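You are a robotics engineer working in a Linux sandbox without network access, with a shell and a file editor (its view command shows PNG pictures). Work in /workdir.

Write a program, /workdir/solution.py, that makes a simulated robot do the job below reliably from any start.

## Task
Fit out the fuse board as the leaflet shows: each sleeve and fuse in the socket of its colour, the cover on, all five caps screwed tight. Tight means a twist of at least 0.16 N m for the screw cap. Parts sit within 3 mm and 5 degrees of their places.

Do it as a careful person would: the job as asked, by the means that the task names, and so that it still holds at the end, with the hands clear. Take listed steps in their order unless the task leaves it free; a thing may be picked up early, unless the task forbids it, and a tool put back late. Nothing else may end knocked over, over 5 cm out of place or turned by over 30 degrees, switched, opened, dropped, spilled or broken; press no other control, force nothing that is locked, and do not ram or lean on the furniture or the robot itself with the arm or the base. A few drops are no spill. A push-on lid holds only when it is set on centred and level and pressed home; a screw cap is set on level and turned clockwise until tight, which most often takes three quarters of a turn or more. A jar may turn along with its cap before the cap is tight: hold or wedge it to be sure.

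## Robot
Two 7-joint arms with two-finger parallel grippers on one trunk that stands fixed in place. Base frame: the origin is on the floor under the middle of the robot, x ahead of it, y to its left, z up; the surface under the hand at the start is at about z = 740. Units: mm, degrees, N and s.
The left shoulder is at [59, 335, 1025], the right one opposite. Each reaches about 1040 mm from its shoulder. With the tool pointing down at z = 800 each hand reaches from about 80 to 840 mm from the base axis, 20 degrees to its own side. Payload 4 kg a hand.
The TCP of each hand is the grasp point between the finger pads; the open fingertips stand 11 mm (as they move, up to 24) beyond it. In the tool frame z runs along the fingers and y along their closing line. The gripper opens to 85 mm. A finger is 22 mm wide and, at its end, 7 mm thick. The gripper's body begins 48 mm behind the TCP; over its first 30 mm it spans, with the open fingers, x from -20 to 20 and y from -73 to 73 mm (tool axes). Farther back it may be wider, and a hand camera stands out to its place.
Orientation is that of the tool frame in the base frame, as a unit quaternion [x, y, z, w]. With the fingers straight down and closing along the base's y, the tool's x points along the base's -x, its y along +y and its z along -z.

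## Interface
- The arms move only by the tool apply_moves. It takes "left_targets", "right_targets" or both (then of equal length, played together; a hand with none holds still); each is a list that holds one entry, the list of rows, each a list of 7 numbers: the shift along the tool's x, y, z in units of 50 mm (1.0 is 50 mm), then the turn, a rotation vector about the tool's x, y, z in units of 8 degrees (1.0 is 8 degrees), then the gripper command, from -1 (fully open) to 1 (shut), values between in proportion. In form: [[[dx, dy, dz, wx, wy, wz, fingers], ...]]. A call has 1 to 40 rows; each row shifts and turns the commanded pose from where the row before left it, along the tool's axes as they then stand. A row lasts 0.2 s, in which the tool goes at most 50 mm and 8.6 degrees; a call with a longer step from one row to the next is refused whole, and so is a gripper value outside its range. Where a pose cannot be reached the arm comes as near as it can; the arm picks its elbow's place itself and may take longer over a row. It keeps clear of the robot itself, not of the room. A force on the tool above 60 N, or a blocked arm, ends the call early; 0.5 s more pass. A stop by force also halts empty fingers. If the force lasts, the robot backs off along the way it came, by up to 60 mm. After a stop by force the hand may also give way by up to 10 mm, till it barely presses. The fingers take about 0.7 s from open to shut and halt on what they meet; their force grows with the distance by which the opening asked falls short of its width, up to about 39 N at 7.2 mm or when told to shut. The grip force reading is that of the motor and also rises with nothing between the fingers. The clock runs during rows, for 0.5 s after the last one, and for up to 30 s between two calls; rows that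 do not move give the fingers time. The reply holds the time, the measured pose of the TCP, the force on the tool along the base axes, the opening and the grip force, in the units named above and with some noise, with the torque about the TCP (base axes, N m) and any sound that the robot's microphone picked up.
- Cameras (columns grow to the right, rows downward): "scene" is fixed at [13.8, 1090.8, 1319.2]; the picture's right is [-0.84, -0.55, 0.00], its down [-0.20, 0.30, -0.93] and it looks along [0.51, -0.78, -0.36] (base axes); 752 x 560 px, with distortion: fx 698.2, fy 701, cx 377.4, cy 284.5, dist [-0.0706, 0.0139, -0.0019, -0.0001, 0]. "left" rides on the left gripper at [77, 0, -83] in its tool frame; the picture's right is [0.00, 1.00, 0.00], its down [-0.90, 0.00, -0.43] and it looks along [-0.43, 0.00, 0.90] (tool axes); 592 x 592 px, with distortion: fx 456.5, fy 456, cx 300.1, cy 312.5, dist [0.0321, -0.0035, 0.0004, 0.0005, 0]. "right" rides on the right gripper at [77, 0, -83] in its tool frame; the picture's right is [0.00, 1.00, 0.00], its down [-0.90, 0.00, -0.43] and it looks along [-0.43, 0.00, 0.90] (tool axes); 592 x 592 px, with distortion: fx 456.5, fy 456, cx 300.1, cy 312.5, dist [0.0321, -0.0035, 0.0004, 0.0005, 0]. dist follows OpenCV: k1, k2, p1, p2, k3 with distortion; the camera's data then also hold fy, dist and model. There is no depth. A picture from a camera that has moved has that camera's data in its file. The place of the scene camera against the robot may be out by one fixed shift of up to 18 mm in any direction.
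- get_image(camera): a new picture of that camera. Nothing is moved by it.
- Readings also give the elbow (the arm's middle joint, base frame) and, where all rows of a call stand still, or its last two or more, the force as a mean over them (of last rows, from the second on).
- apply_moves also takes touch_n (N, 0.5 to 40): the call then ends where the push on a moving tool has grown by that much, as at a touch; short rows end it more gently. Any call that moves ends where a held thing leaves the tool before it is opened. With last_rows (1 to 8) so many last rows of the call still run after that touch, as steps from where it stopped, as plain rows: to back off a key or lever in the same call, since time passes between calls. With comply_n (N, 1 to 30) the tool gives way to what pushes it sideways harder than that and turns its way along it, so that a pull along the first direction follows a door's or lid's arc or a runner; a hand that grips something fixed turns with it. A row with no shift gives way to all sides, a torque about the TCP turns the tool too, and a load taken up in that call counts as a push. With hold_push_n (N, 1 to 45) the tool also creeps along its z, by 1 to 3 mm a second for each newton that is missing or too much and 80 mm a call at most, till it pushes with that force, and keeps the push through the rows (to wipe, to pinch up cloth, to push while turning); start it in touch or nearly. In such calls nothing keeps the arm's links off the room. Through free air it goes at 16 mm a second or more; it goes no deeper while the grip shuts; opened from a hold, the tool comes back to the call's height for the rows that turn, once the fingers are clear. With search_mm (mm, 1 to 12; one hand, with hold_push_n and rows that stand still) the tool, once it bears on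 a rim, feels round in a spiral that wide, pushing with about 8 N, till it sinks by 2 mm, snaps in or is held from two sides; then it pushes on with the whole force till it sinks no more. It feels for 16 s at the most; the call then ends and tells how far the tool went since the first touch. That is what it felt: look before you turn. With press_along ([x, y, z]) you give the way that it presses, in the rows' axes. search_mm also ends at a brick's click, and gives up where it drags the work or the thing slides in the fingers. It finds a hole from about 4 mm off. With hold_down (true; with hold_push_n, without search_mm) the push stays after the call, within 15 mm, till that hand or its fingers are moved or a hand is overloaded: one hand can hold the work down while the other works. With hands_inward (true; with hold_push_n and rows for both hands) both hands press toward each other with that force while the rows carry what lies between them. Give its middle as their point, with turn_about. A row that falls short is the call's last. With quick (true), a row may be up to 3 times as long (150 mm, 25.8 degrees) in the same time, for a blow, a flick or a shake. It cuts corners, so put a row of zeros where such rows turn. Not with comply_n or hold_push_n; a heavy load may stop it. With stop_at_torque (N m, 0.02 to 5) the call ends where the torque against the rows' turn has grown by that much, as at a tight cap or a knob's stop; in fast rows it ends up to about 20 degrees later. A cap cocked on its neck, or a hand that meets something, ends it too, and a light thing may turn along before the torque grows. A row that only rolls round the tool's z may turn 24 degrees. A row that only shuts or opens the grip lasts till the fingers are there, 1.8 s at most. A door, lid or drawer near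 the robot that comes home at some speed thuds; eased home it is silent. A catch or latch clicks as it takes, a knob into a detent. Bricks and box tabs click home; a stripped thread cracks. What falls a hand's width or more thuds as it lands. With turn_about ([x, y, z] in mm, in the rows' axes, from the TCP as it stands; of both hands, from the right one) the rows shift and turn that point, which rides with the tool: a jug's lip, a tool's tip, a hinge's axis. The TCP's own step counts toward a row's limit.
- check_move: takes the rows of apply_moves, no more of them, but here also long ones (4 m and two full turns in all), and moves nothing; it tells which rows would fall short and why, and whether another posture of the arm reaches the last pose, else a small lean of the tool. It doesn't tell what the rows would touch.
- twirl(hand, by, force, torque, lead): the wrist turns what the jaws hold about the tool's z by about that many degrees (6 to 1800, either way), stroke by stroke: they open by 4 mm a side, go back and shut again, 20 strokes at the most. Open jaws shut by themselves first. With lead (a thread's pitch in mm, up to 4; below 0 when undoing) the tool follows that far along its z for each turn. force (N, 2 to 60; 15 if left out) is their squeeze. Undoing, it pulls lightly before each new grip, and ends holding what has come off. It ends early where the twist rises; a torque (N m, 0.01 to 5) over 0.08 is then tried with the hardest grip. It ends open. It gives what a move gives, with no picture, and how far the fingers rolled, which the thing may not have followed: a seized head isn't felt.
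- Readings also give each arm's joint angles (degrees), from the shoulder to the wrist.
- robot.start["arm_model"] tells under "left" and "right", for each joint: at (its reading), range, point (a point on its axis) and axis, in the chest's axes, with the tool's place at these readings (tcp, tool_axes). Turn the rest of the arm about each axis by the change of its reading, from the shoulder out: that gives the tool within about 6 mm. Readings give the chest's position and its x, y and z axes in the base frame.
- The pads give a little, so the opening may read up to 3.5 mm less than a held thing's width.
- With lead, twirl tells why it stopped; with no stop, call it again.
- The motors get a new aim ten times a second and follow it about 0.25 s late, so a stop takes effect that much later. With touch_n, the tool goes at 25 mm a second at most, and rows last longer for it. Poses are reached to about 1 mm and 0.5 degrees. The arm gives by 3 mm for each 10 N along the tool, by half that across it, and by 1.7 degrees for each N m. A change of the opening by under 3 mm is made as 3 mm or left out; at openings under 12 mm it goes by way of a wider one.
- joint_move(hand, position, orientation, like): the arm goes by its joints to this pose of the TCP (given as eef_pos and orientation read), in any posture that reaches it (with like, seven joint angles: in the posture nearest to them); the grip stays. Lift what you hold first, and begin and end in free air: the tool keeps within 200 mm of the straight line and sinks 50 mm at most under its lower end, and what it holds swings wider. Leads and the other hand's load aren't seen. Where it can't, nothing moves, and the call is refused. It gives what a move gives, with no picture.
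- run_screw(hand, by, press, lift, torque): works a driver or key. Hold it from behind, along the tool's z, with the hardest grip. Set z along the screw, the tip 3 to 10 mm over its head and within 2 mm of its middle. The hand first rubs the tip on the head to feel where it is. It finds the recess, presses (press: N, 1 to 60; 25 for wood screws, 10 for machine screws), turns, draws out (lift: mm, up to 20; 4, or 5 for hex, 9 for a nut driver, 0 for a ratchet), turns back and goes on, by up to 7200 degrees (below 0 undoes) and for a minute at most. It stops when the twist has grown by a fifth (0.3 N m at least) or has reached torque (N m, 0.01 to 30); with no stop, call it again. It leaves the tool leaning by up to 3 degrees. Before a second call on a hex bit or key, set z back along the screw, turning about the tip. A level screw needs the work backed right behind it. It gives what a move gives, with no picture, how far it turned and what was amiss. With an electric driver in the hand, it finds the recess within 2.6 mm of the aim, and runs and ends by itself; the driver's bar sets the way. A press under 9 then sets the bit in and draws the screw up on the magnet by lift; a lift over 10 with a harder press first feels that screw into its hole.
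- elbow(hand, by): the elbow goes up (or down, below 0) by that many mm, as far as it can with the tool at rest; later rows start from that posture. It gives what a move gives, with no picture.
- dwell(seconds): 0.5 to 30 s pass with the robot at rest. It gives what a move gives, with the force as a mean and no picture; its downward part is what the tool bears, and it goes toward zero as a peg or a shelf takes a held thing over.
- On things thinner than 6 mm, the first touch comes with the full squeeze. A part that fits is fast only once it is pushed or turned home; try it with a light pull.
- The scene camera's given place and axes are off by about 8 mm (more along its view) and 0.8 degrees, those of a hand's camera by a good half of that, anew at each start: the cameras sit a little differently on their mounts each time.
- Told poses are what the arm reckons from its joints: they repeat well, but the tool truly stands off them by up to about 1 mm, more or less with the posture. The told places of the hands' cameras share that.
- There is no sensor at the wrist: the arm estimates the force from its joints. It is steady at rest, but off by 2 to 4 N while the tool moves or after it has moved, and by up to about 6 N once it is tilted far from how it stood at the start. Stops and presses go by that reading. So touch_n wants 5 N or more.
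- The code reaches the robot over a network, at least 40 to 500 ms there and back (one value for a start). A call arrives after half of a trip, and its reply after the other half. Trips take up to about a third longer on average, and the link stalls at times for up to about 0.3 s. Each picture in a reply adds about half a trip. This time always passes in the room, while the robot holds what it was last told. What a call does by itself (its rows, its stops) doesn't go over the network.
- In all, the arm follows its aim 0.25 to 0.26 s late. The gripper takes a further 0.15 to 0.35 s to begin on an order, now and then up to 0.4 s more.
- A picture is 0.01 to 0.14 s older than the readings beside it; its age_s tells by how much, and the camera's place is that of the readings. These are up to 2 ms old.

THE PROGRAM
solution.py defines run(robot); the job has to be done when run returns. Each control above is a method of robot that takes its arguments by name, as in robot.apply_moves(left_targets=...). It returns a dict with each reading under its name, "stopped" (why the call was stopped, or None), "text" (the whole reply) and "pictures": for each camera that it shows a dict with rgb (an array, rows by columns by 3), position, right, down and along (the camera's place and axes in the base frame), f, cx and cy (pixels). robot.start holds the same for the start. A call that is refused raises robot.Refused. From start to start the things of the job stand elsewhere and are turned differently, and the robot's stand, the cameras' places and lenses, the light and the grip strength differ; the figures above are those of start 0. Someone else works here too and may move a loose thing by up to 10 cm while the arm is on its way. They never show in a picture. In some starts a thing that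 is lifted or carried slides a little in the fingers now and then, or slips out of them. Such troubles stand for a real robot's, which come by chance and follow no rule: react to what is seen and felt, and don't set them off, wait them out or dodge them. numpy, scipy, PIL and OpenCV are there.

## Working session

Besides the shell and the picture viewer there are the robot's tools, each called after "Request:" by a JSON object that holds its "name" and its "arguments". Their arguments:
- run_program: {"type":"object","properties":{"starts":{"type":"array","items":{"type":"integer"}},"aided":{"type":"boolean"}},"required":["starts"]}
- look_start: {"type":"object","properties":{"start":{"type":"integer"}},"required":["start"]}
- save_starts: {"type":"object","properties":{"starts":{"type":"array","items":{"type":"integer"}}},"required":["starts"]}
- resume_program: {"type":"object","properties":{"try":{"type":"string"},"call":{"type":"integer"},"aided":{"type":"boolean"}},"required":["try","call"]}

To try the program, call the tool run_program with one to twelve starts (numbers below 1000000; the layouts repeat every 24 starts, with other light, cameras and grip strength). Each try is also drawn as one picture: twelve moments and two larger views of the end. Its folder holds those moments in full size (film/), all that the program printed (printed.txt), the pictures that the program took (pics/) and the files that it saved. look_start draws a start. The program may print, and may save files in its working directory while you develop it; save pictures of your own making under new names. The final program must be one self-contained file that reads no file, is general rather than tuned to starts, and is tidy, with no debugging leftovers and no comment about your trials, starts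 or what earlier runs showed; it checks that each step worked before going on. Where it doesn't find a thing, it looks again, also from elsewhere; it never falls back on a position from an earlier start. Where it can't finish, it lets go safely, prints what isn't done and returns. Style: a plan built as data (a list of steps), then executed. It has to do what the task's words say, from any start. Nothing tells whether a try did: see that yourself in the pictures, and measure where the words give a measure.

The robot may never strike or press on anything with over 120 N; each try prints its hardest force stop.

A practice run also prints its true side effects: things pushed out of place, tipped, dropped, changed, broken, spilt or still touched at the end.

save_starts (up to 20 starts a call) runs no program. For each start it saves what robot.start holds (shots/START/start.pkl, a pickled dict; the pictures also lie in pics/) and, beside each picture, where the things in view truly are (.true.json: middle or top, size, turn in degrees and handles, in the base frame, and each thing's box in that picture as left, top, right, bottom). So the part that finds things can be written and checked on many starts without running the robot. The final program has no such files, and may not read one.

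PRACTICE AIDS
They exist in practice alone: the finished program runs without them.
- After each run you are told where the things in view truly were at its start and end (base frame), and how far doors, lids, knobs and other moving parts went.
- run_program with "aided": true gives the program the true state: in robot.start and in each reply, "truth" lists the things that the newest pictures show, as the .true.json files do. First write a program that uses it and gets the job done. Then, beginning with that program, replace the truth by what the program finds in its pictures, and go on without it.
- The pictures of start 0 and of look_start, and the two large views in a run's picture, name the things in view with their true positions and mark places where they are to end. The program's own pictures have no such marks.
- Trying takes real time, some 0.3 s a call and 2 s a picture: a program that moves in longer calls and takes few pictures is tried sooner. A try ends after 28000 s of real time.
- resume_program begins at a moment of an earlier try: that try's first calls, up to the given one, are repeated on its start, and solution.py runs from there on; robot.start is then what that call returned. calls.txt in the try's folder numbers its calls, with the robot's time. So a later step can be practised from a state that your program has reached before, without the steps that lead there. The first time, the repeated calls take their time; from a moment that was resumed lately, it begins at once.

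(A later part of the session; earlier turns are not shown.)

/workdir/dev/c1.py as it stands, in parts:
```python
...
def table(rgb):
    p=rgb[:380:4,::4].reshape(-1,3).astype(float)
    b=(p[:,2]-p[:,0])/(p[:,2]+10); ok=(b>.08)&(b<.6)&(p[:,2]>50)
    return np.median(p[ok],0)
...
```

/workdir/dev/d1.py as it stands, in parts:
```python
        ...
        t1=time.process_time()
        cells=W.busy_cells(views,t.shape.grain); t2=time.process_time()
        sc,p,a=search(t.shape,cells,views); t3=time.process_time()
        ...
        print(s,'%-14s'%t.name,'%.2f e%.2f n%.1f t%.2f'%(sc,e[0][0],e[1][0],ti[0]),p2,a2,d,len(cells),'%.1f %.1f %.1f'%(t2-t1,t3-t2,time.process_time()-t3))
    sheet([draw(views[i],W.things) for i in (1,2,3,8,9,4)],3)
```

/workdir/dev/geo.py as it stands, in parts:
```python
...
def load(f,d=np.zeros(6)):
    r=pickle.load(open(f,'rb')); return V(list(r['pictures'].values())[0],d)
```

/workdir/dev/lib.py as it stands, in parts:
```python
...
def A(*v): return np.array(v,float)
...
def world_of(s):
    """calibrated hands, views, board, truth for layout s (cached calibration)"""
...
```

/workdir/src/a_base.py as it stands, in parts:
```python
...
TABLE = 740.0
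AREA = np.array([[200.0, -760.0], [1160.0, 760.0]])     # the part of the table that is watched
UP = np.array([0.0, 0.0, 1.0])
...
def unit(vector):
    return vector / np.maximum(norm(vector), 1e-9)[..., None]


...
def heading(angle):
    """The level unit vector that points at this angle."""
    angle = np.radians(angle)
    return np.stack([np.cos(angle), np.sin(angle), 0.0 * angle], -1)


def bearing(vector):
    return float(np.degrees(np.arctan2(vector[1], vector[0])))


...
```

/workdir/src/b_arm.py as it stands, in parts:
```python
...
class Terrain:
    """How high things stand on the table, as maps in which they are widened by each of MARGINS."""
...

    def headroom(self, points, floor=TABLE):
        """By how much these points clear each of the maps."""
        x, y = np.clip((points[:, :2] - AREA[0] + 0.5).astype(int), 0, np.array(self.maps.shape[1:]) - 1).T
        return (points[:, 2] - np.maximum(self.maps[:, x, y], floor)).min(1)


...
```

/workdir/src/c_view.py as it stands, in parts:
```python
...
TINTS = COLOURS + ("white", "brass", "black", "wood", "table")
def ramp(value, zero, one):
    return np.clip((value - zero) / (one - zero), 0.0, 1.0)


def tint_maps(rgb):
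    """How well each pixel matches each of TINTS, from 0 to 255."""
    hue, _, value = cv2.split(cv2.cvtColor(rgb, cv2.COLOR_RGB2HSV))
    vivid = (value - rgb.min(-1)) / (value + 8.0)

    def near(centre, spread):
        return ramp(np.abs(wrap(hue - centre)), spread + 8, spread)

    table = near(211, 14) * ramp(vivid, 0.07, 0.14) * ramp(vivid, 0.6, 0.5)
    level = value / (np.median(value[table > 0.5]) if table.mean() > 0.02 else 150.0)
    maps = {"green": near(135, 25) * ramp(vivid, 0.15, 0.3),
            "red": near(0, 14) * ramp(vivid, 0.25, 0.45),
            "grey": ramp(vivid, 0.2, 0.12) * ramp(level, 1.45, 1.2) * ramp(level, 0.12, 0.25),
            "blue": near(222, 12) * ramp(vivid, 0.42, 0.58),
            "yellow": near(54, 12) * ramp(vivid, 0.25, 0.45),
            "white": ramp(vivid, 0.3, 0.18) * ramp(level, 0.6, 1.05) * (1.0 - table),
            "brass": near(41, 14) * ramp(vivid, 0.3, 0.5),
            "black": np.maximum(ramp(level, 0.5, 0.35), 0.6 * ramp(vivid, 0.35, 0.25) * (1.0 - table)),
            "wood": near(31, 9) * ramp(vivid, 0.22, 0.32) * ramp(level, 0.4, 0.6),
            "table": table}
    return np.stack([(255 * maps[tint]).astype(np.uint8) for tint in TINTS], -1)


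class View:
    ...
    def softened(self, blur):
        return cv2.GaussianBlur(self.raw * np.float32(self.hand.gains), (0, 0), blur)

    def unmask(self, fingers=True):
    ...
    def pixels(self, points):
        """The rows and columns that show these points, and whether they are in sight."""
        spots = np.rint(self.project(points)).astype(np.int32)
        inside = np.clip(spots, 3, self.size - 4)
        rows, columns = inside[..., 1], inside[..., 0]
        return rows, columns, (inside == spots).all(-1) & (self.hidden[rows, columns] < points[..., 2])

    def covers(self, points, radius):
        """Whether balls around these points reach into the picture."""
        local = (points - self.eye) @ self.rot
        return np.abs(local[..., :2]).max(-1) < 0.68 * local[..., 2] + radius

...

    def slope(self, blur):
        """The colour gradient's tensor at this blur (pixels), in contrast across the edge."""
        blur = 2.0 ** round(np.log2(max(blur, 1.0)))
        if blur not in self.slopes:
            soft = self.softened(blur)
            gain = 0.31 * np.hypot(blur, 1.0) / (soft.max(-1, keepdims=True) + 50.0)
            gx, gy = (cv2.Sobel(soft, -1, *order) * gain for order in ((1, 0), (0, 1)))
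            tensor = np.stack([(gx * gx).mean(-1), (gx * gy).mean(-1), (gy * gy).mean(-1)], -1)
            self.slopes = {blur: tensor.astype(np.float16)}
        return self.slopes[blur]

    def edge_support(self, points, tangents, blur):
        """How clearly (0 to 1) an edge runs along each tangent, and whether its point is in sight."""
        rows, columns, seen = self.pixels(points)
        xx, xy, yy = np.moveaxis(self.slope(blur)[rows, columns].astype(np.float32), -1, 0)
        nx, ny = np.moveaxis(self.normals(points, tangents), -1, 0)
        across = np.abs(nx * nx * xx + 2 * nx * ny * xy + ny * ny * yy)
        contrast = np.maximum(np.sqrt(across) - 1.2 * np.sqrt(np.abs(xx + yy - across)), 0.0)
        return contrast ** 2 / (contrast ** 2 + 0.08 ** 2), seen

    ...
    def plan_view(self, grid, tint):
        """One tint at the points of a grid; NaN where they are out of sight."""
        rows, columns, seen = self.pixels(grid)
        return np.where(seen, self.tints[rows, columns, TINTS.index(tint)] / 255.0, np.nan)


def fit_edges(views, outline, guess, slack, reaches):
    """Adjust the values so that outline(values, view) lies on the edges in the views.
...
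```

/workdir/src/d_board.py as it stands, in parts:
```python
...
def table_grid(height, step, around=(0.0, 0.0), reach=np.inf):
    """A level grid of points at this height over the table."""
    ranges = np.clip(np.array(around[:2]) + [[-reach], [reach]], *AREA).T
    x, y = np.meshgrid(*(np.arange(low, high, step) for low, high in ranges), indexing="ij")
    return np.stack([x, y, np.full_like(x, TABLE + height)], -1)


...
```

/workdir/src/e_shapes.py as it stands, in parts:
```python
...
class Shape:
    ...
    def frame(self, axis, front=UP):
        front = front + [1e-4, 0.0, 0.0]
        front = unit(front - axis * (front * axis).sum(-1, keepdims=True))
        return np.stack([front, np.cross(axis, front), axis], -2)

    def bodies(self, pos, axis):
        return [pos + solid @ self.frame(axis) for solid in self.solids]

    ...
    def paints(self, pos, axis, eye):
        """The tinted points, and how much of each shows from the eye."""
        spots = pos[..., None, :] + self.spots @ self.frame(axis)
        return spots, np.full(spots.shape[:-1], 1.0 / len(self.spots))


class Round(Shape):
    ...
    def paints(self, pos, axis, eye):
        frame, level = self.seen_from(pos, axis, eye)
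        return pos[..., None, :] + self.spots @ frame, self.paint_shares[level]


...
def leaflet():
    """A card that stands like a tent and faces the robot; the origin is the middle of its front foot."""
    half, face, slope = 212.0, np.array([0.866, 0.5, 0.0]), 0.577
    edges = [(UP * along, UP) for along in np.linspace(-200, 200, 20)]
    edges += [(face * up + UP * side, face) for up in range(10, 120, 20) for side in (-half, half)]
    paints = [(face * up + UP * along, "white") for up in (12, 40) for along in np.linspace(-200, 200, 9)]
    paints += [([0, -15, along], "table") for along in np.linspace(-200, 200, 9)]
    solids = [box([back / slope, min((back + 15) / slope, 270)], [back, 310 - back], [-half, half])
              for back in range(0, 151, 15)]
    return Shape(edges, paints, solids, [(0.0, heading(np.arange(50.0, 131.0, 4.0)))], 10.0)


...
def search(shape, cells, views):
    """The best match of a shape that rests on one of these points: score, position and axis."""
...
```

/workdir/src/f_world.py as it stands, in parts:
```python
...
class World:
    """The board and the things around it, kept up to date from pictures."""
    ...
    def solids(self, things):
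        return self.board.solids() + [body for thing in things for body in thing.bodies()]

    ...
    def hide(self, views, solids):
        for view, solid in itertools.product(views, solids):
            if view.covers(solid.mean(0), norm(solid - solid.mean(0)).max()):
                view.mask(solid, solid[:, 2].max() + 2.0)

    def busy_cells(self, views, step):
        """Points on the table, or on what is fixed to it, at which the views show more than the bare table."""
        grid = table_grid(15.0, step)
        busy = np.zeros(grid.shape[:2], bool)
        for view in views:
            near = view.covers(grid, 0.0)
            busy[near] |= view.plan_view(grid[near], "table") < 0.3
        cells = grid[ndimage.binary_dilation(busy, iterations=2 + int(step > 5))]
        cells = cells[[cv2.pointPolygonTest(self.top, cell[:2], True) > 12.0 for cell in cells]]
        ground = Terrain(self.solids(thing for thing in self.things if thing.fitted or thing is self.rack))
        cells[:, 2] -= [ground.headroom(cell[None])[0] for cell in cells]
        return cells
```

View /workdir/view/m.jpg

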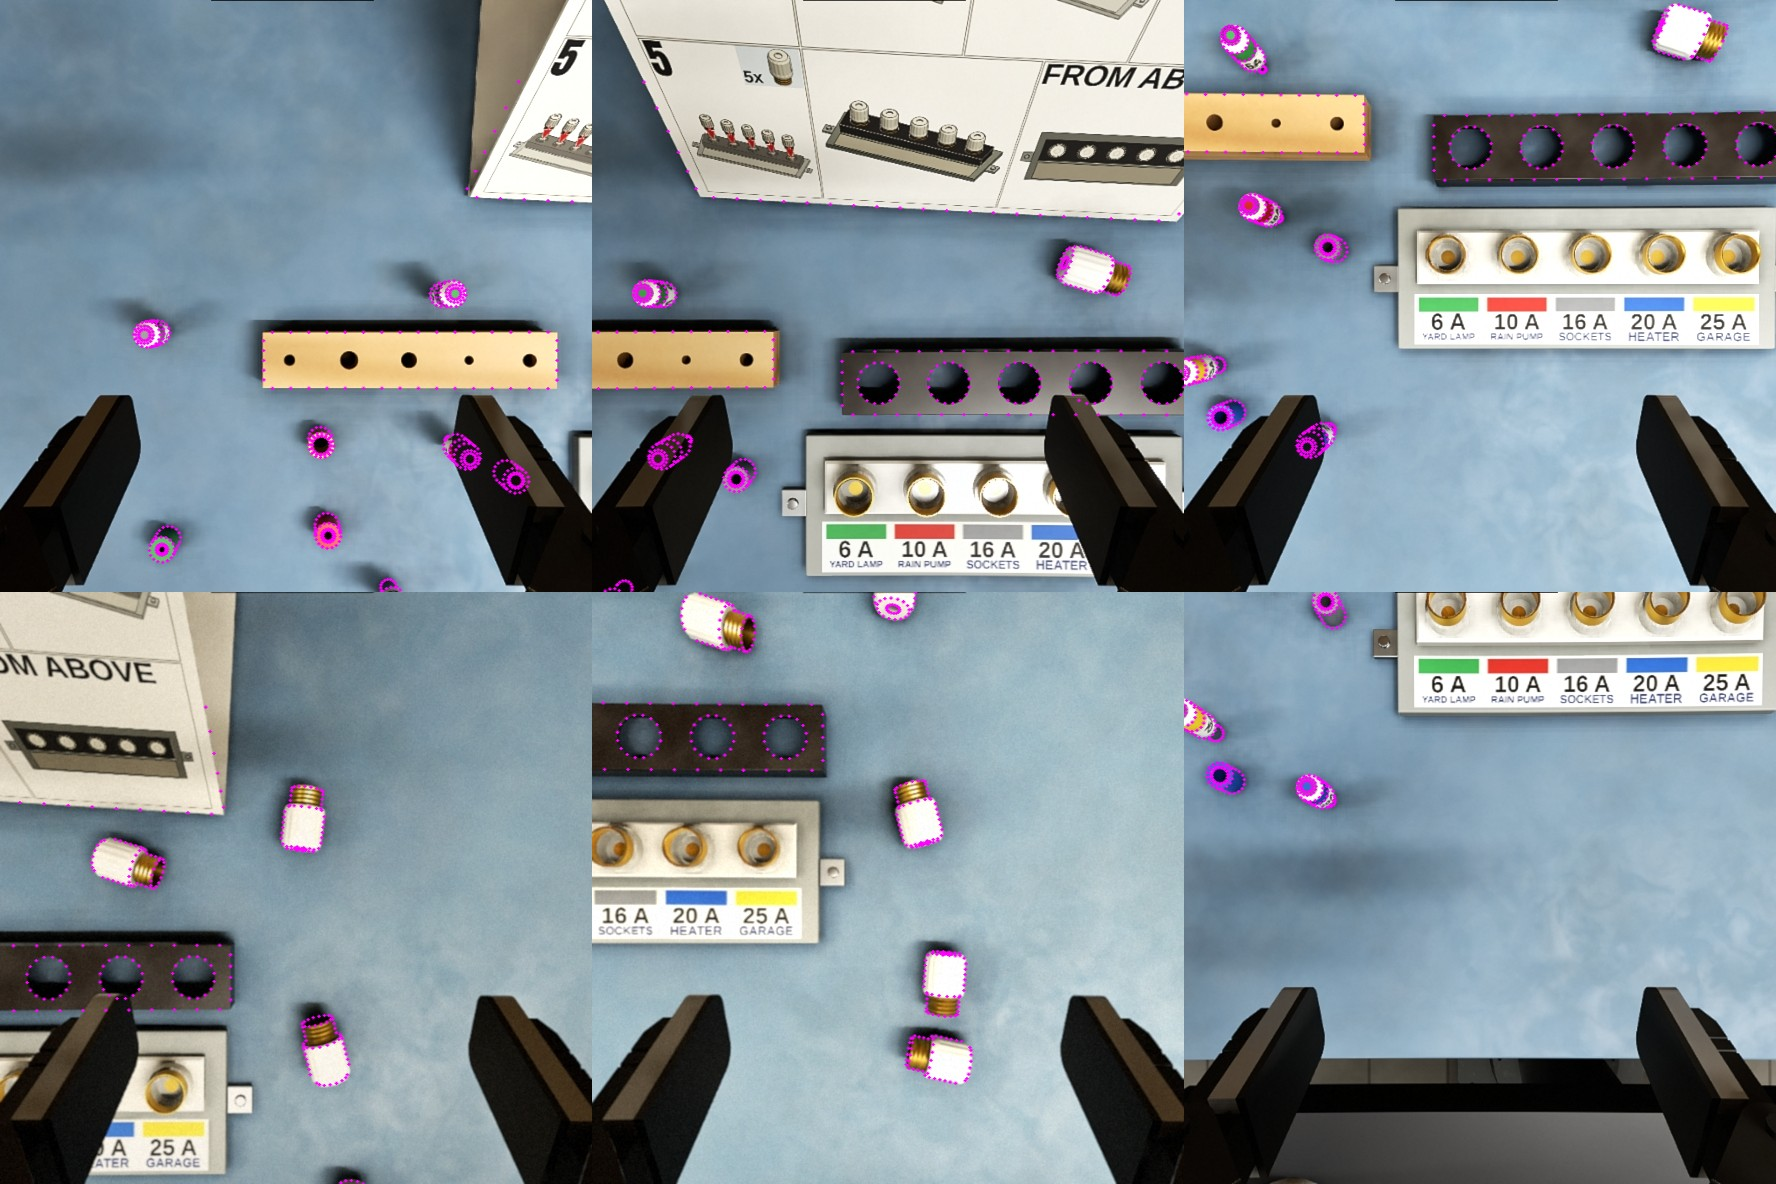

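```bash
cd /workdir && python - <<'E'
p='/workdir/src/f_world.py'; t=open(p).read()
a=t.index("    def busy_cells"); 
t=t[:a]+'''    def likely_cells(self, shape, views):
        """Points on the table, or on what is fixed to it, near which the views show a shape's main tint."""
        grid = table_grid(shape.rests[0][0], shape.grain)
        tinted = np.zeros(grid.shape[:2], bool)
        for view in views:
            near = view.covers(grid, 0.0)
            tinted[near] |= view.plan_view(grid[near], TINTS[shape.tints[0]]) > 0.4
        cells = grid[ndimage.binary_dilation(tinted, iterations=int(np.ceil(12.0 / shape.grain)))]
        cells = cells[np.array([cv2.pointPolygonTest(self.top, cell[:2], True) for cell in cells]) > 12.0]
        ground = Terrain(self.solids(thing for thing in self.things if thing.fitted or thing is self.rack))
        cells[:, 2] = ground.heights(cells)[0]
        return cells
'''
open(p,'w').write(t)
p='/workdir/src/b_arm.py'; t=open(p).read()
t=t.replace('''    def headroom(self, points, floor=TABLE):
        """By how much these points clear each of the maps."""
        x, y = np.clip((points[:, :2] - AREA[0] + 0.5).astype(int), 0, np.array(self.maps.shape[1:]) - 1).T
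        return (points[:, 2] - np.maximum(self.maps[:, x, y], floor)).min(1)
''','''    def heights(self, points):
        x, y = np.clip((points[:, :2] - AREA[0] + 0.5).astype(int), 0, np.array(self.maps.shape[1:]) - 1).T
        return self.maps[:, x, y]

    def headroom(self, points, floor=TABLE):
        """By how much these points clear each of the maps."""
        return (points[:, 2] - np.maximum(self.heights(points), floor)).min(1)
''')
open(p,'w').write(t)
p='/workdir/dev/d1.py'; t=open(p).read()
t=t.replace("W.busy_cells(views,t.shape.grain)","W.likely_cells(t.shape,views)")
open(p,'w').write(t)
E
cat > dev/d2.py <<'E'
exec(open('/workdir/dev/lib.py').read())
for s in (1,4,12,20):
    hands,views,b,tr=world_of(s); views=views[:12]; W=World(b,views); t=W.leaflet
    sc,p,a=search(t.shape,W.likely_cells(t.shape,views),views)
    def outline(v,view):
        lean,half=v[3:5]; face=A(np.cos(np.radians(lean)),np.sin(np.radians(lean)),0)
        E=[(UP*x,UP) for x in np.linspace(-200,200,20)]+[(face*u+UP*sd,face) for u in range(10,200,10) for sd in(-half,half)]
        P,T=map(np.array,zip(*E)); F=t.shape.frame(heading(v[2])); return A(v[0],v[1],v[5])+P@F,T@F,np.ones(len(P)),None
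    print(fit_edges(views,outline,[p[0],p[1],bearing(a),22,212,740],A(5,5,2,10,5,2),(12,8,4,2)))
E
python dev/d2.py
```

```text
[841.34 118.95  86.98  29.92 210.4  744.78]
[817.72  90.43  93.82  29.69 210.21 743.79]
[ 824.67 -119.72   93.35   30.06  210.28  743.22]
[ 789.26 -165.19   85.37   30.08  210.21  744.64]
```

```bash
cd /workdir && python - <<'E'
p='/workdir/src/e_shapes.py'; t=open(p).read()
t=t.replace("half, face, slope = 212.0,","half, face, slope = 210.3,").replace("[(0.0, heading(np.arange(50.0, 131.0, 4.0)))]","[(4.0, heading(np.arange(50.0, 131.0, 4.0)))]")
t=t.replace('''[([0, -15, along], "table")''','''[([-4, -15, along], "table")''')
open(p,'w').write(t)
E
sed -i 's/    sheet(\[draw/    if len(sys.argv)==2: sheet([draw/' dev/d1.py
export OMP_NUM_THREADS=1 OPENBLAS_NUM_THREADS=1; time (python dev/d1.py $(seq 0 11) > /tmp/a.txt & python dev/d1.py $(seq 12 23) > /tmp/b.txt; wait); cat /tmp/a.txt /tmp/b.txt > /tmp/c.txt
python - <<'E'
import re,numpy as np,collections
R=collections.defaultdict(list)
for l in open('/tmp/c.txt'):
    m=re.match(r'(\d+) (.{14}) (\S+) e(\S+) n(\S+) t(\S+) (\[.*?\]) (\[.*?\]) (None|\[.*?\]) (\d+) (\S+) (\S+) (\S+)',l)
    if not m: print(l.strip()); continue
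    d=np.zeros(3) if m[9]=='None' else np.array(m[9][1:-1].split(),float)
    R[m[2]].append([float(m[i]) for i in(3,4,5,6)]+[np.hypot(*d[:2]),abs(d[2]),float(m[11])+float(m[12])+float(m[13])])
    if np.hypot(*d[:2])>2.3 or abs(d[2])>2 or float(m[3])<0.45: print(l.strip())
np.set_printoptions(precision=2,suppress=True)
for k,v in R.items(): v=np.array(v); print(k,v.min(0)[:4],np.median(v,0),v.max(0)[4:])
E
```

```text
rack none
3 cap            0.67 e0.69 n1.0 t0.89 [ 861.06 -485.55  757.54] [ 0.5  -0.87  0.  ] [-0.94  2.45  0.54] 966 0.0 1.7 0.0
5 rack           0.33 e0.89 n2.9 t0.37 [709.98 237.16 751.08] [-0.  1.  0.] None 877 0.0 2.2 0.0
5 cap            0.44 e0.79 n4.2 t0.54 [ 597.42 -355.48  756.91] [ 0.94 -0.34  0.  ] [ 0.42  0.52 -0.09] 898 0.0 5.9 0.3
5 cap            0.42 e0.77 n3.0 t0.53 [ 567.47 -448.17  757.15] [0.7  0.71 0.  ] [ 0.47 -0.17  0.15] 791 0.0 6.2 0.2
5 cap            0.40 e0.74 n2.1 t0.53 [ 450.47 -310.88  756.93] [0.97 0.24 0.  ] [ 0.47  0.12 -0.07] 708 0.0 6.1 0.4
5 cap            0.40 e0.75 n3.0 t0.51 [ 483.56 -227.4   756.93] [-0.6  0.8  0. ] [ 0.56  0.6  -0.07] 617 0.0 6.1 0.6
5 blue fuse      0.41 e0.74 n2.0 t0.54 [ 767.5  -199.67  764.42] [0. 0. 1.] [ 0.5   0.33 -0.58] 703 0.1 3.5 0.0
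5 grey fuse      0.27 e0.31 n2.6 t0.86 [ 618.81 -231.44  759.36] [ 1.   -0.01  0.  ] [-157.19 -295.44   -5.64] 15465 0.1 9.4 0.4
rack none
9 yellow fuse    0.25 e0.72 n2.2 t0.33 [436.91 413.3  765.15] [0. 0. 1.] [-0.09  0.3   0.15] 3331 0.1 4.4 0.2
9 grey fuse      0.44 e0.68 n3.0 t0.71 [792.26  15.75 763.49] [0. 0. 1.] [ 0.26  0.75 -1.51] 15507 0.1 9.3 0.1
10 blue sleeve    0.42 e0.50 n2.0 t0.80 [413.03 116.46 751.21] [-0.99 -0.14  0.  ] [ 3.03 -0.54  2.21] 174 0.1 1.3 0.1
14 green fuse     0.58 e0.72 n4.0 t0.92 [508.   279.81 762.66] [0. 0. 1.] [ 1.   -0.19 -2.34] 861 0.1 1.1 0.1
14 yellow fuse    0.73 e0.79 n1.1 t0.92 [823.86 525.33 767.16] [0. 0. 1.] [0.86 0.33 2.16] 3022 0.1 1.6 0.0
15 red sleeve     0.43 e0.85 n2.0 t0.50 [486.46 153.36 749.06] [0. 0. 1.] [-0.54  0.36  0.06] 658 0.1 1.0 0.0
16 red sleeve     0.42 e0.86 n2.0 t0.50 [468.65 122.41 748.57] [0. 0. 1.] [-0.35  0.41 -0.43] 221 0.1 2.0 0.1
16 blue sleeve    0.44 e0.81 n2.4 t0.55 [464.25 418.94 749.01] [0. 0. 1.] [ 0.25 -0.06  0.01] 221 0.1 1.9 0.1
18 cap            0.39 e0.74 n2.0 t0.43 [ 654.44 -152.1   756.41] [-0.06 -1.    0.  ] [ 0.44 -1.1  -0.59] 867 0.0 4.4 0.0
18 cap            0.32 e0.75 n2.5 t0.39 [ 640.58 -316.38  756.35] [-0.7  -0.72  0.  ] [-0.42 -1.38 -0.65] 811 0.0 4.3 0.6
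18 cap            0.19 e0.71 n2.1 t0.25 [ 729.29 -109.72  756.92] [-0.93  0.36  0.  ] [ 0.29 -0.72 -0.08] 729 0.0 4.2 0.2
18 cap            0.16 e0.78 n3.0 t0.19 [ 579.53 -131.25  757.26] [-0.98  0.19  0.  ] [ 0.53 -0.25  0.26] 650 0.0 2.3 0.1
18 cap            0.16 e0.75 n4.0 t0.19 [ 721.07 -257.64  756.45] [-1.   -0.02  0.  ] [ 0.07 -0.64 -0.55] 548 0.1 1.4 0.1
18 blue fuse      0.43 e0.78 n2.0 t0.55 [790.02 169.16 763.58] [0. 0. 1.] [ 0.02 -0.84 -1.42] 798 0.1 3.7 0.0
18 grey fuse      0.42 e0.66 n4.0 t0.66 [538.1  368.45 764.39] [0. 0. 1.] [ 0.1  -0.55 -0.61] 18255 0.1 10.8 0.1
19 blue fuse      0.62 e0.76 n1.2 t0.85 [815.49 521.25 762.58] [0. 0. 1.] [ 0.49 -0.75 -2.42] 680 0.1 1.3 0.0
22 red fuse       0.74 e0.81 n1.0 t0.92 [896.16 437.9  767.22] [0. 0. 1.] [-0.84  1.9   2.22] 1227 0.1 0.9 0.0
22 grey fuse      0.57 e0.72 n2.8 t0.88 [502.98 244.03 762.88] [0. 0. 1.] [ 0.98  0.03 -2.12] 15927 0.2 1.6 0.1
22 blue sleeve    0.74 e0.76 n2.0 t0.99 [780.57 632.39 749.46] [0. 0. 1.] [0.57 2.39 0.46] 225 0.1 0.3 0.0
leaflet        [0.69 0.88 1.2  0.77] [0.85 0.89 1.6  0.96 0.   0.   3.65] [0.  0.  4.4]
rack           [0.33 0.79 2.7  0.37] [0.75 0.89 2.9  0.85 0.   0.   2.3 ] [0.  0.  3.1]
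cover          [0.59 0.73 2.1  0.73] [0.67 0.79 3.   0.88 0.92 0.85 4.65] [1.81 1.35 5.6 ]
cap            [0.16 0.66 1.   0.19] [0.68 0.77 3.   0.86 0.79 0.27 2.  ] [2.62 1.26 6.9 ]
green fuse     [0.45 0.65 1.3  0.6 ] [0.66 0.73 2.25 0.93 0.78 0.58 1.2 ] [1.73 2.34 4.2 ]
red fuse       [0.47 0.64 1.   0.61] [0.7  0.77 2.65 0.91 0.83 0.6  1.5 ] [2.08 2.22 3.1 ]
blue fuse      [0.41 0.66 1.1  0.54] [0.67 0.74 2.05 0.9  0.89 0.53 1.45] [2.12 2.42 4.7 ]
yellow fuse    [0.25 0.61 1.   0.33] [0.69 0.75 2.2  0.92 0.65 0.48 1.65] [2.07 2.16 4.7 ]
grey fuse      [0.27 0.31 1.   0.66] [0.64 0.71 2.65 0.92 0.8  0.7  1.9 ] [334.65   5.64  11.  ]
green sleeve   [0.5  0.73 2.   0.58] [0.79 0.81 2.15 0.99 0.84 0.34 0.8 ] [2.04 1.23 1.3 ]
red sleeve     [0.42 0.78 1.2  0.5 ] [0.81 0.83 2.6  0.99 0.98 0.27 0.9 ] [1.86 1.51 2.2 ]
blue sleeve    [0.42 0.5  2.   0.55] [0.7  0.79 2.75 0.9  0.73 0.4  0.9 ] [3.08 2.21 2.1 ]
yellow sleeve  [0.49 0.78 2.   0.45] [0.78 0.84 2.6  0.94 0.77 0.47 1.15] [1.6  1.03 2.2 ]
grey sleeve    [0.59 0.75 2.   0.72] [0.76 0.81 3.   0.94 0.77 0.33 1.85] [1.52 1.54 2.6 ]
real	8m12.277s
user	15m53.382s
sys	0m1.409s
```

```bash
cd /workdir && cp /tmp/c.txt data/found.txt && cat > dev/d3.py <<'E'
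exec(open('/workdir/dev/lib.py').read())
import re,collections
F=collections.defaultdict(list)
for l in open('data/found.txt'):
    m=re.match(r'(\d+) (.{14}) (\S+) e(\S+) n(\S+) t(\S+) (\[.*?\]) (\[.*?\]) (None|\[.*?\]) ',l)
    if m and float(m[4])>0.55: F[int(m[1])].append((m[2].strip(),*[np.array(m[i][1:-1].split(),float) for i in (7,8)]))
out=[]
for s in range(24):
    hands,views,b,tr=world_of(s); W=World(b,views[:12]); sh={t.name:t.shape for t in W.things}
    if not any(n=='rack' for n,_,_ in F[s]): F[s].append(('rack',A(b.x+111.5,b.y+315,751),A(0,1,0)))
    for k,v in enumerate(views):
        im=cv2.GaussianBlur(np.float32(v.raw),(0,0),0.7); rec=dict(s=s,k=k,gains=v.hand.gains,S=[])
        for n,p,a in F[s]:
            a=unit(a); P,w=sh[n].paints(p,a,v.eye); r,c,seen=v.pixels(P); m=seen&(w>0.3*w.max())
            for ti in np.unique(sh[n].tints[m]):
                q=m&(sh[n].tints==ti); rec['S'].append((n,TINTS[ti],im[r[q],c[q]],w[q]))
        W.hide([v],b.solids()+[x for n,p,a in F[s] for x in sh[n].bodies(p,unit(a))])
        g=table_grid(0,12).reshape(-1,3); g=g[(g[:,0]>280)&(g[:,0]<900)&(np.abs(g[:,1])<580)]; r,c,seen=v.pixels(g); rec['table']=im[r[seen],c[seen]]; rec['small']=cv2.resize(v.raw,(74,74),interpolation=cv2.INTER_AREA)
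        out.append(rec)
pickle.dump(out,open('data/samples.pkl','wb'))
E
python dev/d3.py; python - <<'E'
import pickle,numpy as np
np.set_printoptions(precision=2,suppress=True,linewidth=220)
D=pickle.load(open('/workdir/data/samples.pkl','rb'))
for s in (0,5,9,17,18,22):
  for side,ks in (('L',[0,1,2,3,4,5,12,13]),('R',[6,7,8,9,10,11,15,16])):
    o=[]
    for r in D:
        if r['s']==s and r['k'] in ks:
            t=np.median(r['table'],0); w=[x[2] for x in r['S'] if x[1]=='white' and x[0]!='leaflet']
            w=np.median(np.vstack(w),0) if w else np.ones(3)*np.nan
            o.append('%3.0f %.2f %.2f/%.2f %.2f'%(t[1],t[0]/t[1],t[2]/t[1],w[0]/w[1],w[2]/w[1])); g=r['gains']
    print(s,side,g,' | '.join(o))
E
```

```text
0 L [0.97 1.01 1.02] 170 0.87 1.11/1.05 0.94 | 142 0.87 1.11/nan nan | 126 0.85 1.13/1.05 0.93 | 155 0.87 1.11/1.03 0.96 | 153 0.86 1.11/1.01 1.00 | 162 0.87 1.10/1.00 0.99 | 125 0.85 1.13/1.09 0.87 | 127 0.84 1.14/1.14 0.93
0 R [0.95 1.01 1.04] 174 0.89 1.08/1.00 0.99 | 160 0.89 1.08/1.03 0.94 | 146 0.88 1.10/1.02 0.95 | 168 0.89 1.07/1.03 0.99 | 169 0.90 1.07/1.03 0.99 | 190 0.90 1.07/1.00 1.00 | 129 0.86 1.12/nan nan | 120 0.86 1.12/1.09 0.88
5 L [0.9  1.   1.13] 170 0.93 1.02/1.02 0.95 | 142 0.93 1.02/1.06 0.91 | 154 0.93 1.01/1.09 0.87 | 162 0.93 1.01/1.05 0.90 | 167 0.92 1.02/1.02 0.95 | 165 0.93 1.02/nan nan | 140 0.93 1.00/1.07 0.87 | 151 0.92 1.02/nan nan
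5 R [0.93 0.99 1.09] 165 0.89 1.05/1.00 0.94 | 181 0.90 1.04/1.00 1.00 | 171 0.89 1.05/1.00 0.97 | 156 0.90 1.04/1.00 0.97 | 158 0.90 1.04/0.99 0.99 | 170 0.91 1.04/0.99 1.00 | 140 0.89 1.05/1.04 0.89 | 135 0.88 1.05/1.06 0.87
9 L [0.9  1.01 1.11] 188 0.95 1.04/1.00 0.98 | 160 0.95 1.04/nan nan | 139 0.92 1.04/1.03 0.91 | 153 0.93 1.04/1.05 0.90 | 170 0.94 1.04/1.00 0.92 | 180 0.94 1.04/1.00 0.95 | 140 0.93 1.05/nan nan | 130 0.92 1.07/1.16 1.01
9 R [0.91 1.02 1.09] 160 0.94 1.07/1.00 0.97 | 168 0.94 1.07/1.04 0.95 | 150 0.94 1.07/1.05 0.93 | 165 0.94 1.07/1.00 0.95 | 176 0.94 1.06/1.00 0.95 | 188 0.94 1.06/1.00 1.00 | 133 0.92 1.09/nan nan | 132 0.92 1.08/nan nan
17 L [0.9  1.02 1.1 ] 168 0.94 1.04/1.09 0.89 | 151 0.94 1.05/1.05 0.91 | 146 0.94 1.05/1.12 0.91 | 168 0.94 1.04/1.06 0.91 | 163 0.94 1.05/1.03 0.96 | 168 0.94 1.04/1.03 0.94 | 126 0.92 1.05/1.14 0.87 | 126 0.91 1.07/nan nan
17 R [0.95 1.   1.06] 179 0.88 1.06/1.00 0.98 | 168 0.89 1.06/1.04 0.95 | 190 0.89 1.06/1.00 1.00 | 186 0.89 1.05/1.00 1.00 | 180 0.89 1.05/1.00 0.95 | 176 0.90 1.05/1.02 0.98 | 141 0.85 1.09/1.09 0.88 | 128 0.87 1.09/1.11 0.84
18 L [0.93 0.98 1.1 ] 177 0.89 1.01/1.00 0.93 | 162 0.89 1.01/1.01 0.89 | 142 0.89 1.01/0.99 0.94 | 164 0.89 1.02/1.03 0.89 | 161 0.88 1.02/1.03 0.89 | 180 0.89 1.02/1.00 0.91 | 150 0.89 1.01/nan nan | 138 0.87 1.02/nan nan
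18 R [0.9  0.99 1.14] 198 0.93 1.00/1.00 1.00 | 199 0.94 0.99/1.00 1.00 | 173 0.93 1.00/1.00 1.00 | 187 0.93 1.00/1.00 1.00 | 209 0.94 1.00/1.00 0.98 | 199 0.94 0.99/1.07 0.89 | 171 0.94 1.00/nan nan | 188 0.93 1.00/nan nan
22 L [0.97 1.   1.03] 145 0.86 1.12/1.01 0.96 | 158 0.85 1.11/1.01 0.96 | 149 0.84 1.11/1.01 0.97 | 169 0.86 1.11/1.00 1.00 | 158 0.85 1.12/1.00 0.99 | 176 0.86 1.11/1.00 0.97 | 113 0.84 1.13/1.04 0.94 | 126 0.83 1.14/1.39 0.74
22 R [0.97 1.01 1.02] 149 0.86 1.12/1.02 0.98 | 137 0.87 1.12/1.02 0.97 | 137 0.86 1.12/1.01 0.98 | 147 0.87 1.12/1.00 0.97 | 161 0.87 1.11/1.00 1.01 | 160 0.87 1.10/nan nan | 137 0.85 1.12/1.03 0.96 | 145 0.86 1.13/1.08 0.90
```

```bash
cd /workdir && cat > dev/d4.py <<'E'
import pickle,numpy as np,cv2,collections
D=pickle.load(open('/workdir/data/samples.pkl','rb'))
L=collections.defaultdict(list)
def feats(x,g,lev):
    x=np.minimum(x*g,255*g.min()).astype(np.float32)[None]; h,_,v=cv2.split(cv2.cvtColor(x,cv2.COLOR_RGB2HSV)); return np.stack([h[0],((v-x.min(-1))/(v+8))[0],v[0]/lev],1)
for r in D:
    g=r['gains']; lev=np.median((r['table']*g).max(1)); L['table'].append(feats(r['table'][::7],g,lev))
    for n,t,x,w in r['S']:
        if t=='table': continue
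        L[t+' '+n.split()[-1]].append(feats(x,g,lev))
np.set_printoptions(precision=2,suppress=True,linewidth=220)
for k in sorted(L):
    x=np.vstack(L[k]); h=x[:,0]
    if k.startswith(('red','white','black','grey')): h=(h+180)%360-180
    q=[3,15,50,85,97]; print('%-14s'%k,len(x),'hue',np.percentile(h,q).round(),'viv',np.percentile(x[:,1],q),'lev',np.percentile(x[:,2],q))
E
python dev/d4.py
```

```text
black cover    3294 hue [21. 24. 27. 31. 34.] viv [0.12 0.2  0.29 0.37 0.46] lev [0.16 0.22 0.3  0.43 0.73]
blue fuse      489 hue [217. 217. 219. 223. 224.] viv [0.53 0.61 0.65 0.72 0.77] lev [0.63 0.97 1.19 1.31 1.51]
blue sleeve    654 hue [211. 218. 220. 222. 224.] viv [0.21 0.48 0.66 0.75 0.81] lev [0.44 0.72 1.13 1.32 1.49]
brass cap      1537 hue [33. 36. 41. 48. 56.] viv [0.29 0.54 0.71 0.82 0.87] lev [0.5  0.63 0.85 1.13 1.34]
green fuse     723 hue [120. 124. 125. 127. 130.] viv [0.39 0.45 0.51 0.59 0.63] lev [0.38 0.69 1.03 1.11 1.21]
green sleeve   860 hue [120. 123. 125. 136. 143.] viv [0.14 0.33 0.52 0.6  0.65] lev [0.16 0.42 1.06 1.3  1.42]
grey fuse      710 hue [-165. -142.   19.   40.  151.] viv [0.   0.01 0.02 0.04 0.07] lev [0.35 0.64 0.92 1.02 1.12]
grey sleeve    992 hue [-166. -154.   24.   59.  165.] viv [0.   0.01 0.03 0.09 0.19] lev [0.16 0.4  0.94 1.2  1.34]
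red fuse       582 hue [2. 3. 4. 4. 5.] viv [0.58 0.63 0.7  0.78 0.85] lev [0.68 1.01 1.22 1.3  1.51]
red sleeve     865 hue [-5. -1.  4.  5.  7.] viv [0.1  0.51 0.71 0.77 0.81] lev [0.31 0.65 1.24 1.4  1.59]
table          42699 hue [202. 204. 206. 208. 210.] viv [0.18 0.22 0.25 0.28 0.3 ] lev [0.55 0.87 1.   1.07 1.14]
white cap      2769 hue [-180. -175.   60.  180.  180.] viv [0.   0.   0.03 0.07 0.14] lev [0.74 1.08 1.28 1.43 1.66]
white fuse     2322 hue [-180. -169.   48.  164.  180.] viv [0.   0.   0.04 0.13 0.31] lev [0.61 0.99 1.24 1.42 1.77]
white leaflet  683 hue [-180.   37.   60.  138.  180.] viv [0.   0.01 0.03 0.07 0.1 ] lev [1.   1.17 1.36 1.62 1.84]
wood rack      2294 hue [35. 38. 41. 44. 60.] viv [0.24 0.31 0.38 0.45 0.51] lev [1.06 1.19 1.28 1.44 1.69]
yellow fuse    569 hue [43. 50. 58. 60. 62.] viv [0.46 0.55 0.64 0.78 0.84] lev [0.97 1.14 1.28 1.44 1.84]
yellow sleeve  805 hue [40. 46. 57. 61. 69.] viv [0.09 0.42 0.57 0.72 0.78] lev [0.42 0.95 1.23 1.38 1.57]
```

```bash
cd /workdir && python - <<'E'
p='/workdir/src/c_view.py'; t=open(p).read()
a=t.index("    table = near(211"); b=t.index("    return np.stack([(255")
t=t[:a]+'''    table = near(207, 10) * ramp(vivid, 0.1, 0.15) * ramp(vivid, 0.48, 0.4)
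    level = value / (np.median(value[table > 0.5]) if table.mean() > 0.02 else 150.0)
    maps = {"green": near(131, 22) * ramp(vivid, 0.12, 0.3),
            "red": near(1, 12) * ramp(vivid, 0.2, 0.45),
            "grey": ramp(vivid, 0.17, 0.09) * ramp(level, 1.5, 1.25) * ramp(level, 0.1, 0.25),
            "blue": near(221, 11) * ramp(vivid, 0.38, 0.52),
            "yellow": near(55, 12) * ramp(vivid, 0.25, 0.45),
            "white": ramp(vivid, 0.28, 0.14) * ramp(level, 0.6, 1.0) * (1.0 - table),
            "brass": near(44, 14) * ramp(vivid, 0.25, 0.5),
            "black": np.maximum(ramp(level, 0.6, 0.4), 0.35 * ramp(vivid, 0.4, 0.3)) * (1.0 - table),
            "wood": near(43, 14) * ramp(vivid, 0.14, 0.26) * ramp(level, 0.6, 0.9),
            "table": table}
'''+t[b:]
t=t.replace('''        return cv2.GaussianBlur(self.raw * np.float32(self.hand.gains), (0, 0), blur)
''','''        gains = np.float32(self.hand.gains)
        return cv2.GaussianBlur(np.minimum(self.raw * gains, 255 * gains.min()), (0, 0), blur)
''')
a=t.index("    def slope(self"); b=t.index("        nx, ny = np.moveaxis")
t=t[:a]+'''    def slope(self, rows, columns, blur):
        """The colour gradient's tensor at these pixels and this blur, in contrast across the edge."""
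        blur = 2 ** round(np.log2(max(blur, 1.0)))
        if blur not in self.slopes:
            soft = self.softened(blur)
            gain = 0.31 * np.hypot(blur, 1.0) / (soft.max(-1, keepdims=True) + 50.0)
            gx, gy = ((cv2.Sobel(soft, -1, *order) * gain)[blur // 2::blur, blur // 2::blur]
                      for order in ((1, 0), (0, 1)))
            self.slopes[blur] = np.stack([gx * gx, gx * gy, gy * gy]).mean(-1).astype(np.float16)
        tensor = self.slopes[blur]
        last_row, last_column = np.array(tensor.shape[1:]) - 1
        return np.float32(tensor[:, np.minimum(rows // blur, last_row), np.minimum(columns // blur, last_column)])

    def edge_support(self, points, tangents, blur):
        """How clearly (0 to 1) an edge runs along each tangent, and whether its point is in sight."""
        rows, columns, seen = self.pixels(points)
        xx, xy, yy = self.slope(rows, columns, blur)
'''+t[b:]
open(p,'w').write(t)
E
cat > dev/sum1.py <<'E'
import re,numpy as np,collections
R=collections.defaultdict(list)
for l in open('/tmp/c.txt'):
    m=re.match(r'(\d+) (.{14}) (\S+) e(\S+) n(\S+) t(\S+) (\[.*?\]) (\[.*?\]) (None|\[.*?\]) (\d+) (\S+) (\S+) (\S+)',l)
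    if not m: print(l.strip()); continue
    d=np.zeros(3) if m[9]=='None' else np.array(m[9][1:-1].split(),float)
    R[m[2]].append([float(m[i]) for i in(3,4,5,6)]+[np.hypot(*d[:2]),abs(d[2]),float(m[11])+float(m[12])+float(m[13])])
    if np.hypot(*d[:2])>2.8 or abs(d[2])>2.5 or float(m[3])<0.5: print(l.strip())
np.set_printoptions(precision=2,suppress=True)
for k,v in R.items(): v=np.array(v); print(k,v.min(0)[:4],np.median(v,0),v.max(0)[4:])
E
export OMP_NUM_THREADS=1 OPENBLAS_NUM_THREADS=1; time (python dev/d1.py $(seq 0 11) > /tmp/a.txt & python dev/d1.py $(seq 12 23) > /tmp/b.txt; wait); cat /tmp/a.txt /tmp/b.txt > /tmp/c.txt; python dev/sum1.py
```

```text
10 blue sleeve    0.46 e0.84 n2.0 t0.52 [410.04 116.25 749.49] [0. 0. 1.] [ 0.04 -0.75  0.49] 181 0.1 0.2 0.1
15 red sleeve     0.46 e0.85 n2.0 t0.53 [486.46 153.36 749.06] [0. 0. 1.] [-0.54  0.36  0.06] 671 0.1 0.2 0.0
16 red sleeve     0.42 e0.86 n2.0 t0.50 [468.66 122.41 748.57] [0. 0. 1.] [-0.34  0.41 -0.43] 216 0.1 0.2 0.1
16 blue sleeve    0.44 e0.81 n2.4 t0.55 [464.25 418.94 749.01] [0. 0. 1.] [ 0.25 -0.06  0.01] 222 0.1 0.3 0.1
21 blue sleeve    0.49 e0.50 n2.0 t0.87 [446.35 117.67 750.38] [0.04 1.   0.  ] [-1.65  0.67  1.38] 191 0.1 0.2 0.1
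leaflet        [0.84 0.87 1.2  0.94] [0.85 0.89 1.6  0.96 0.   0.   2.55] [0.  0.  3.1]
rack           [0.65 0.79 2.7  0.74] [0.86 0.88 2.9  0.99 0.   0.   0.9 ] [0.  0.  1.5]
cover          [0.54 0.73 2.1  0.67] [0.65 0.79 3.   0.86 0.92 0.85 1.9 ] [1.81 1.35 2.2 ]
cap            [0.6  0.65 1.   0.76] [0.72 0.77 3.   0.9  0.79 0.27 0.5 ] [2.62 1.26 1.3 ]
green fuse     [0.58 0.65 1.3  0.89] [0.68 0.73 2.25 0.93 0.78 0.58 0.3 ] [1.72 2.34 0.5 ]
red fuse       [0.58 0.64 1.   0.87] [0.72 0.77 2.65 0.92 0.83 0.59 0.3 ] [2.08 2.22 0.4 ]
blue fuse      [0.59 0.65 1.1  0.85] [0.69 0.73 2.05 0.93 0.93 0.53 0.25] [2.12 1.75 0.4 ]
yellow fuse    [0.6  0.6  1.   0.86] [0.69 0.75 2.2  0.92 0.65 0.48 0.3 ] [2.07 2.18 1.2 ]
grey fuse      [0.53 0.58 1.   0.87] [0.64 0.7  2.75 0.94 0.8  0.81 0.5 ] [1.98 2.12 0.8 ]
green sleeve   [0.51 0.73 2.   0.58] [0.79 0.81 2.15 0.98 0.84 0.34 0.15] [2.04 1.23 0.3 ]
red sleeve     [0.42 0.78 1.2  0.5 ] [0.81 0.83 2.6  0.98 0.98 0.27 0.3 ] [1.86 1.51 0.4 ]
blue sleeve    [0.44 0.5  2.   0.52] [0.69 0.79 2.75 0.94 0.63 0.4  0.2 ] [2.46 1.38 0.5 ]
yellow sleeve  [0.5  0.78 2.   0.55] [0.78 0.83 2.6  0.94 0.77 0.47 0.3 ] [1.6  1.03 0.4 ]
grey sleeve    [0.63 0.75 2.   0.76] [0.75 0.81 3.   0.94 0.77 0.33 0.3 ] [1.52 1.54 0.5 ]
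real	2m40.267s
user	5m16.603s
sys	0m0.715s
```

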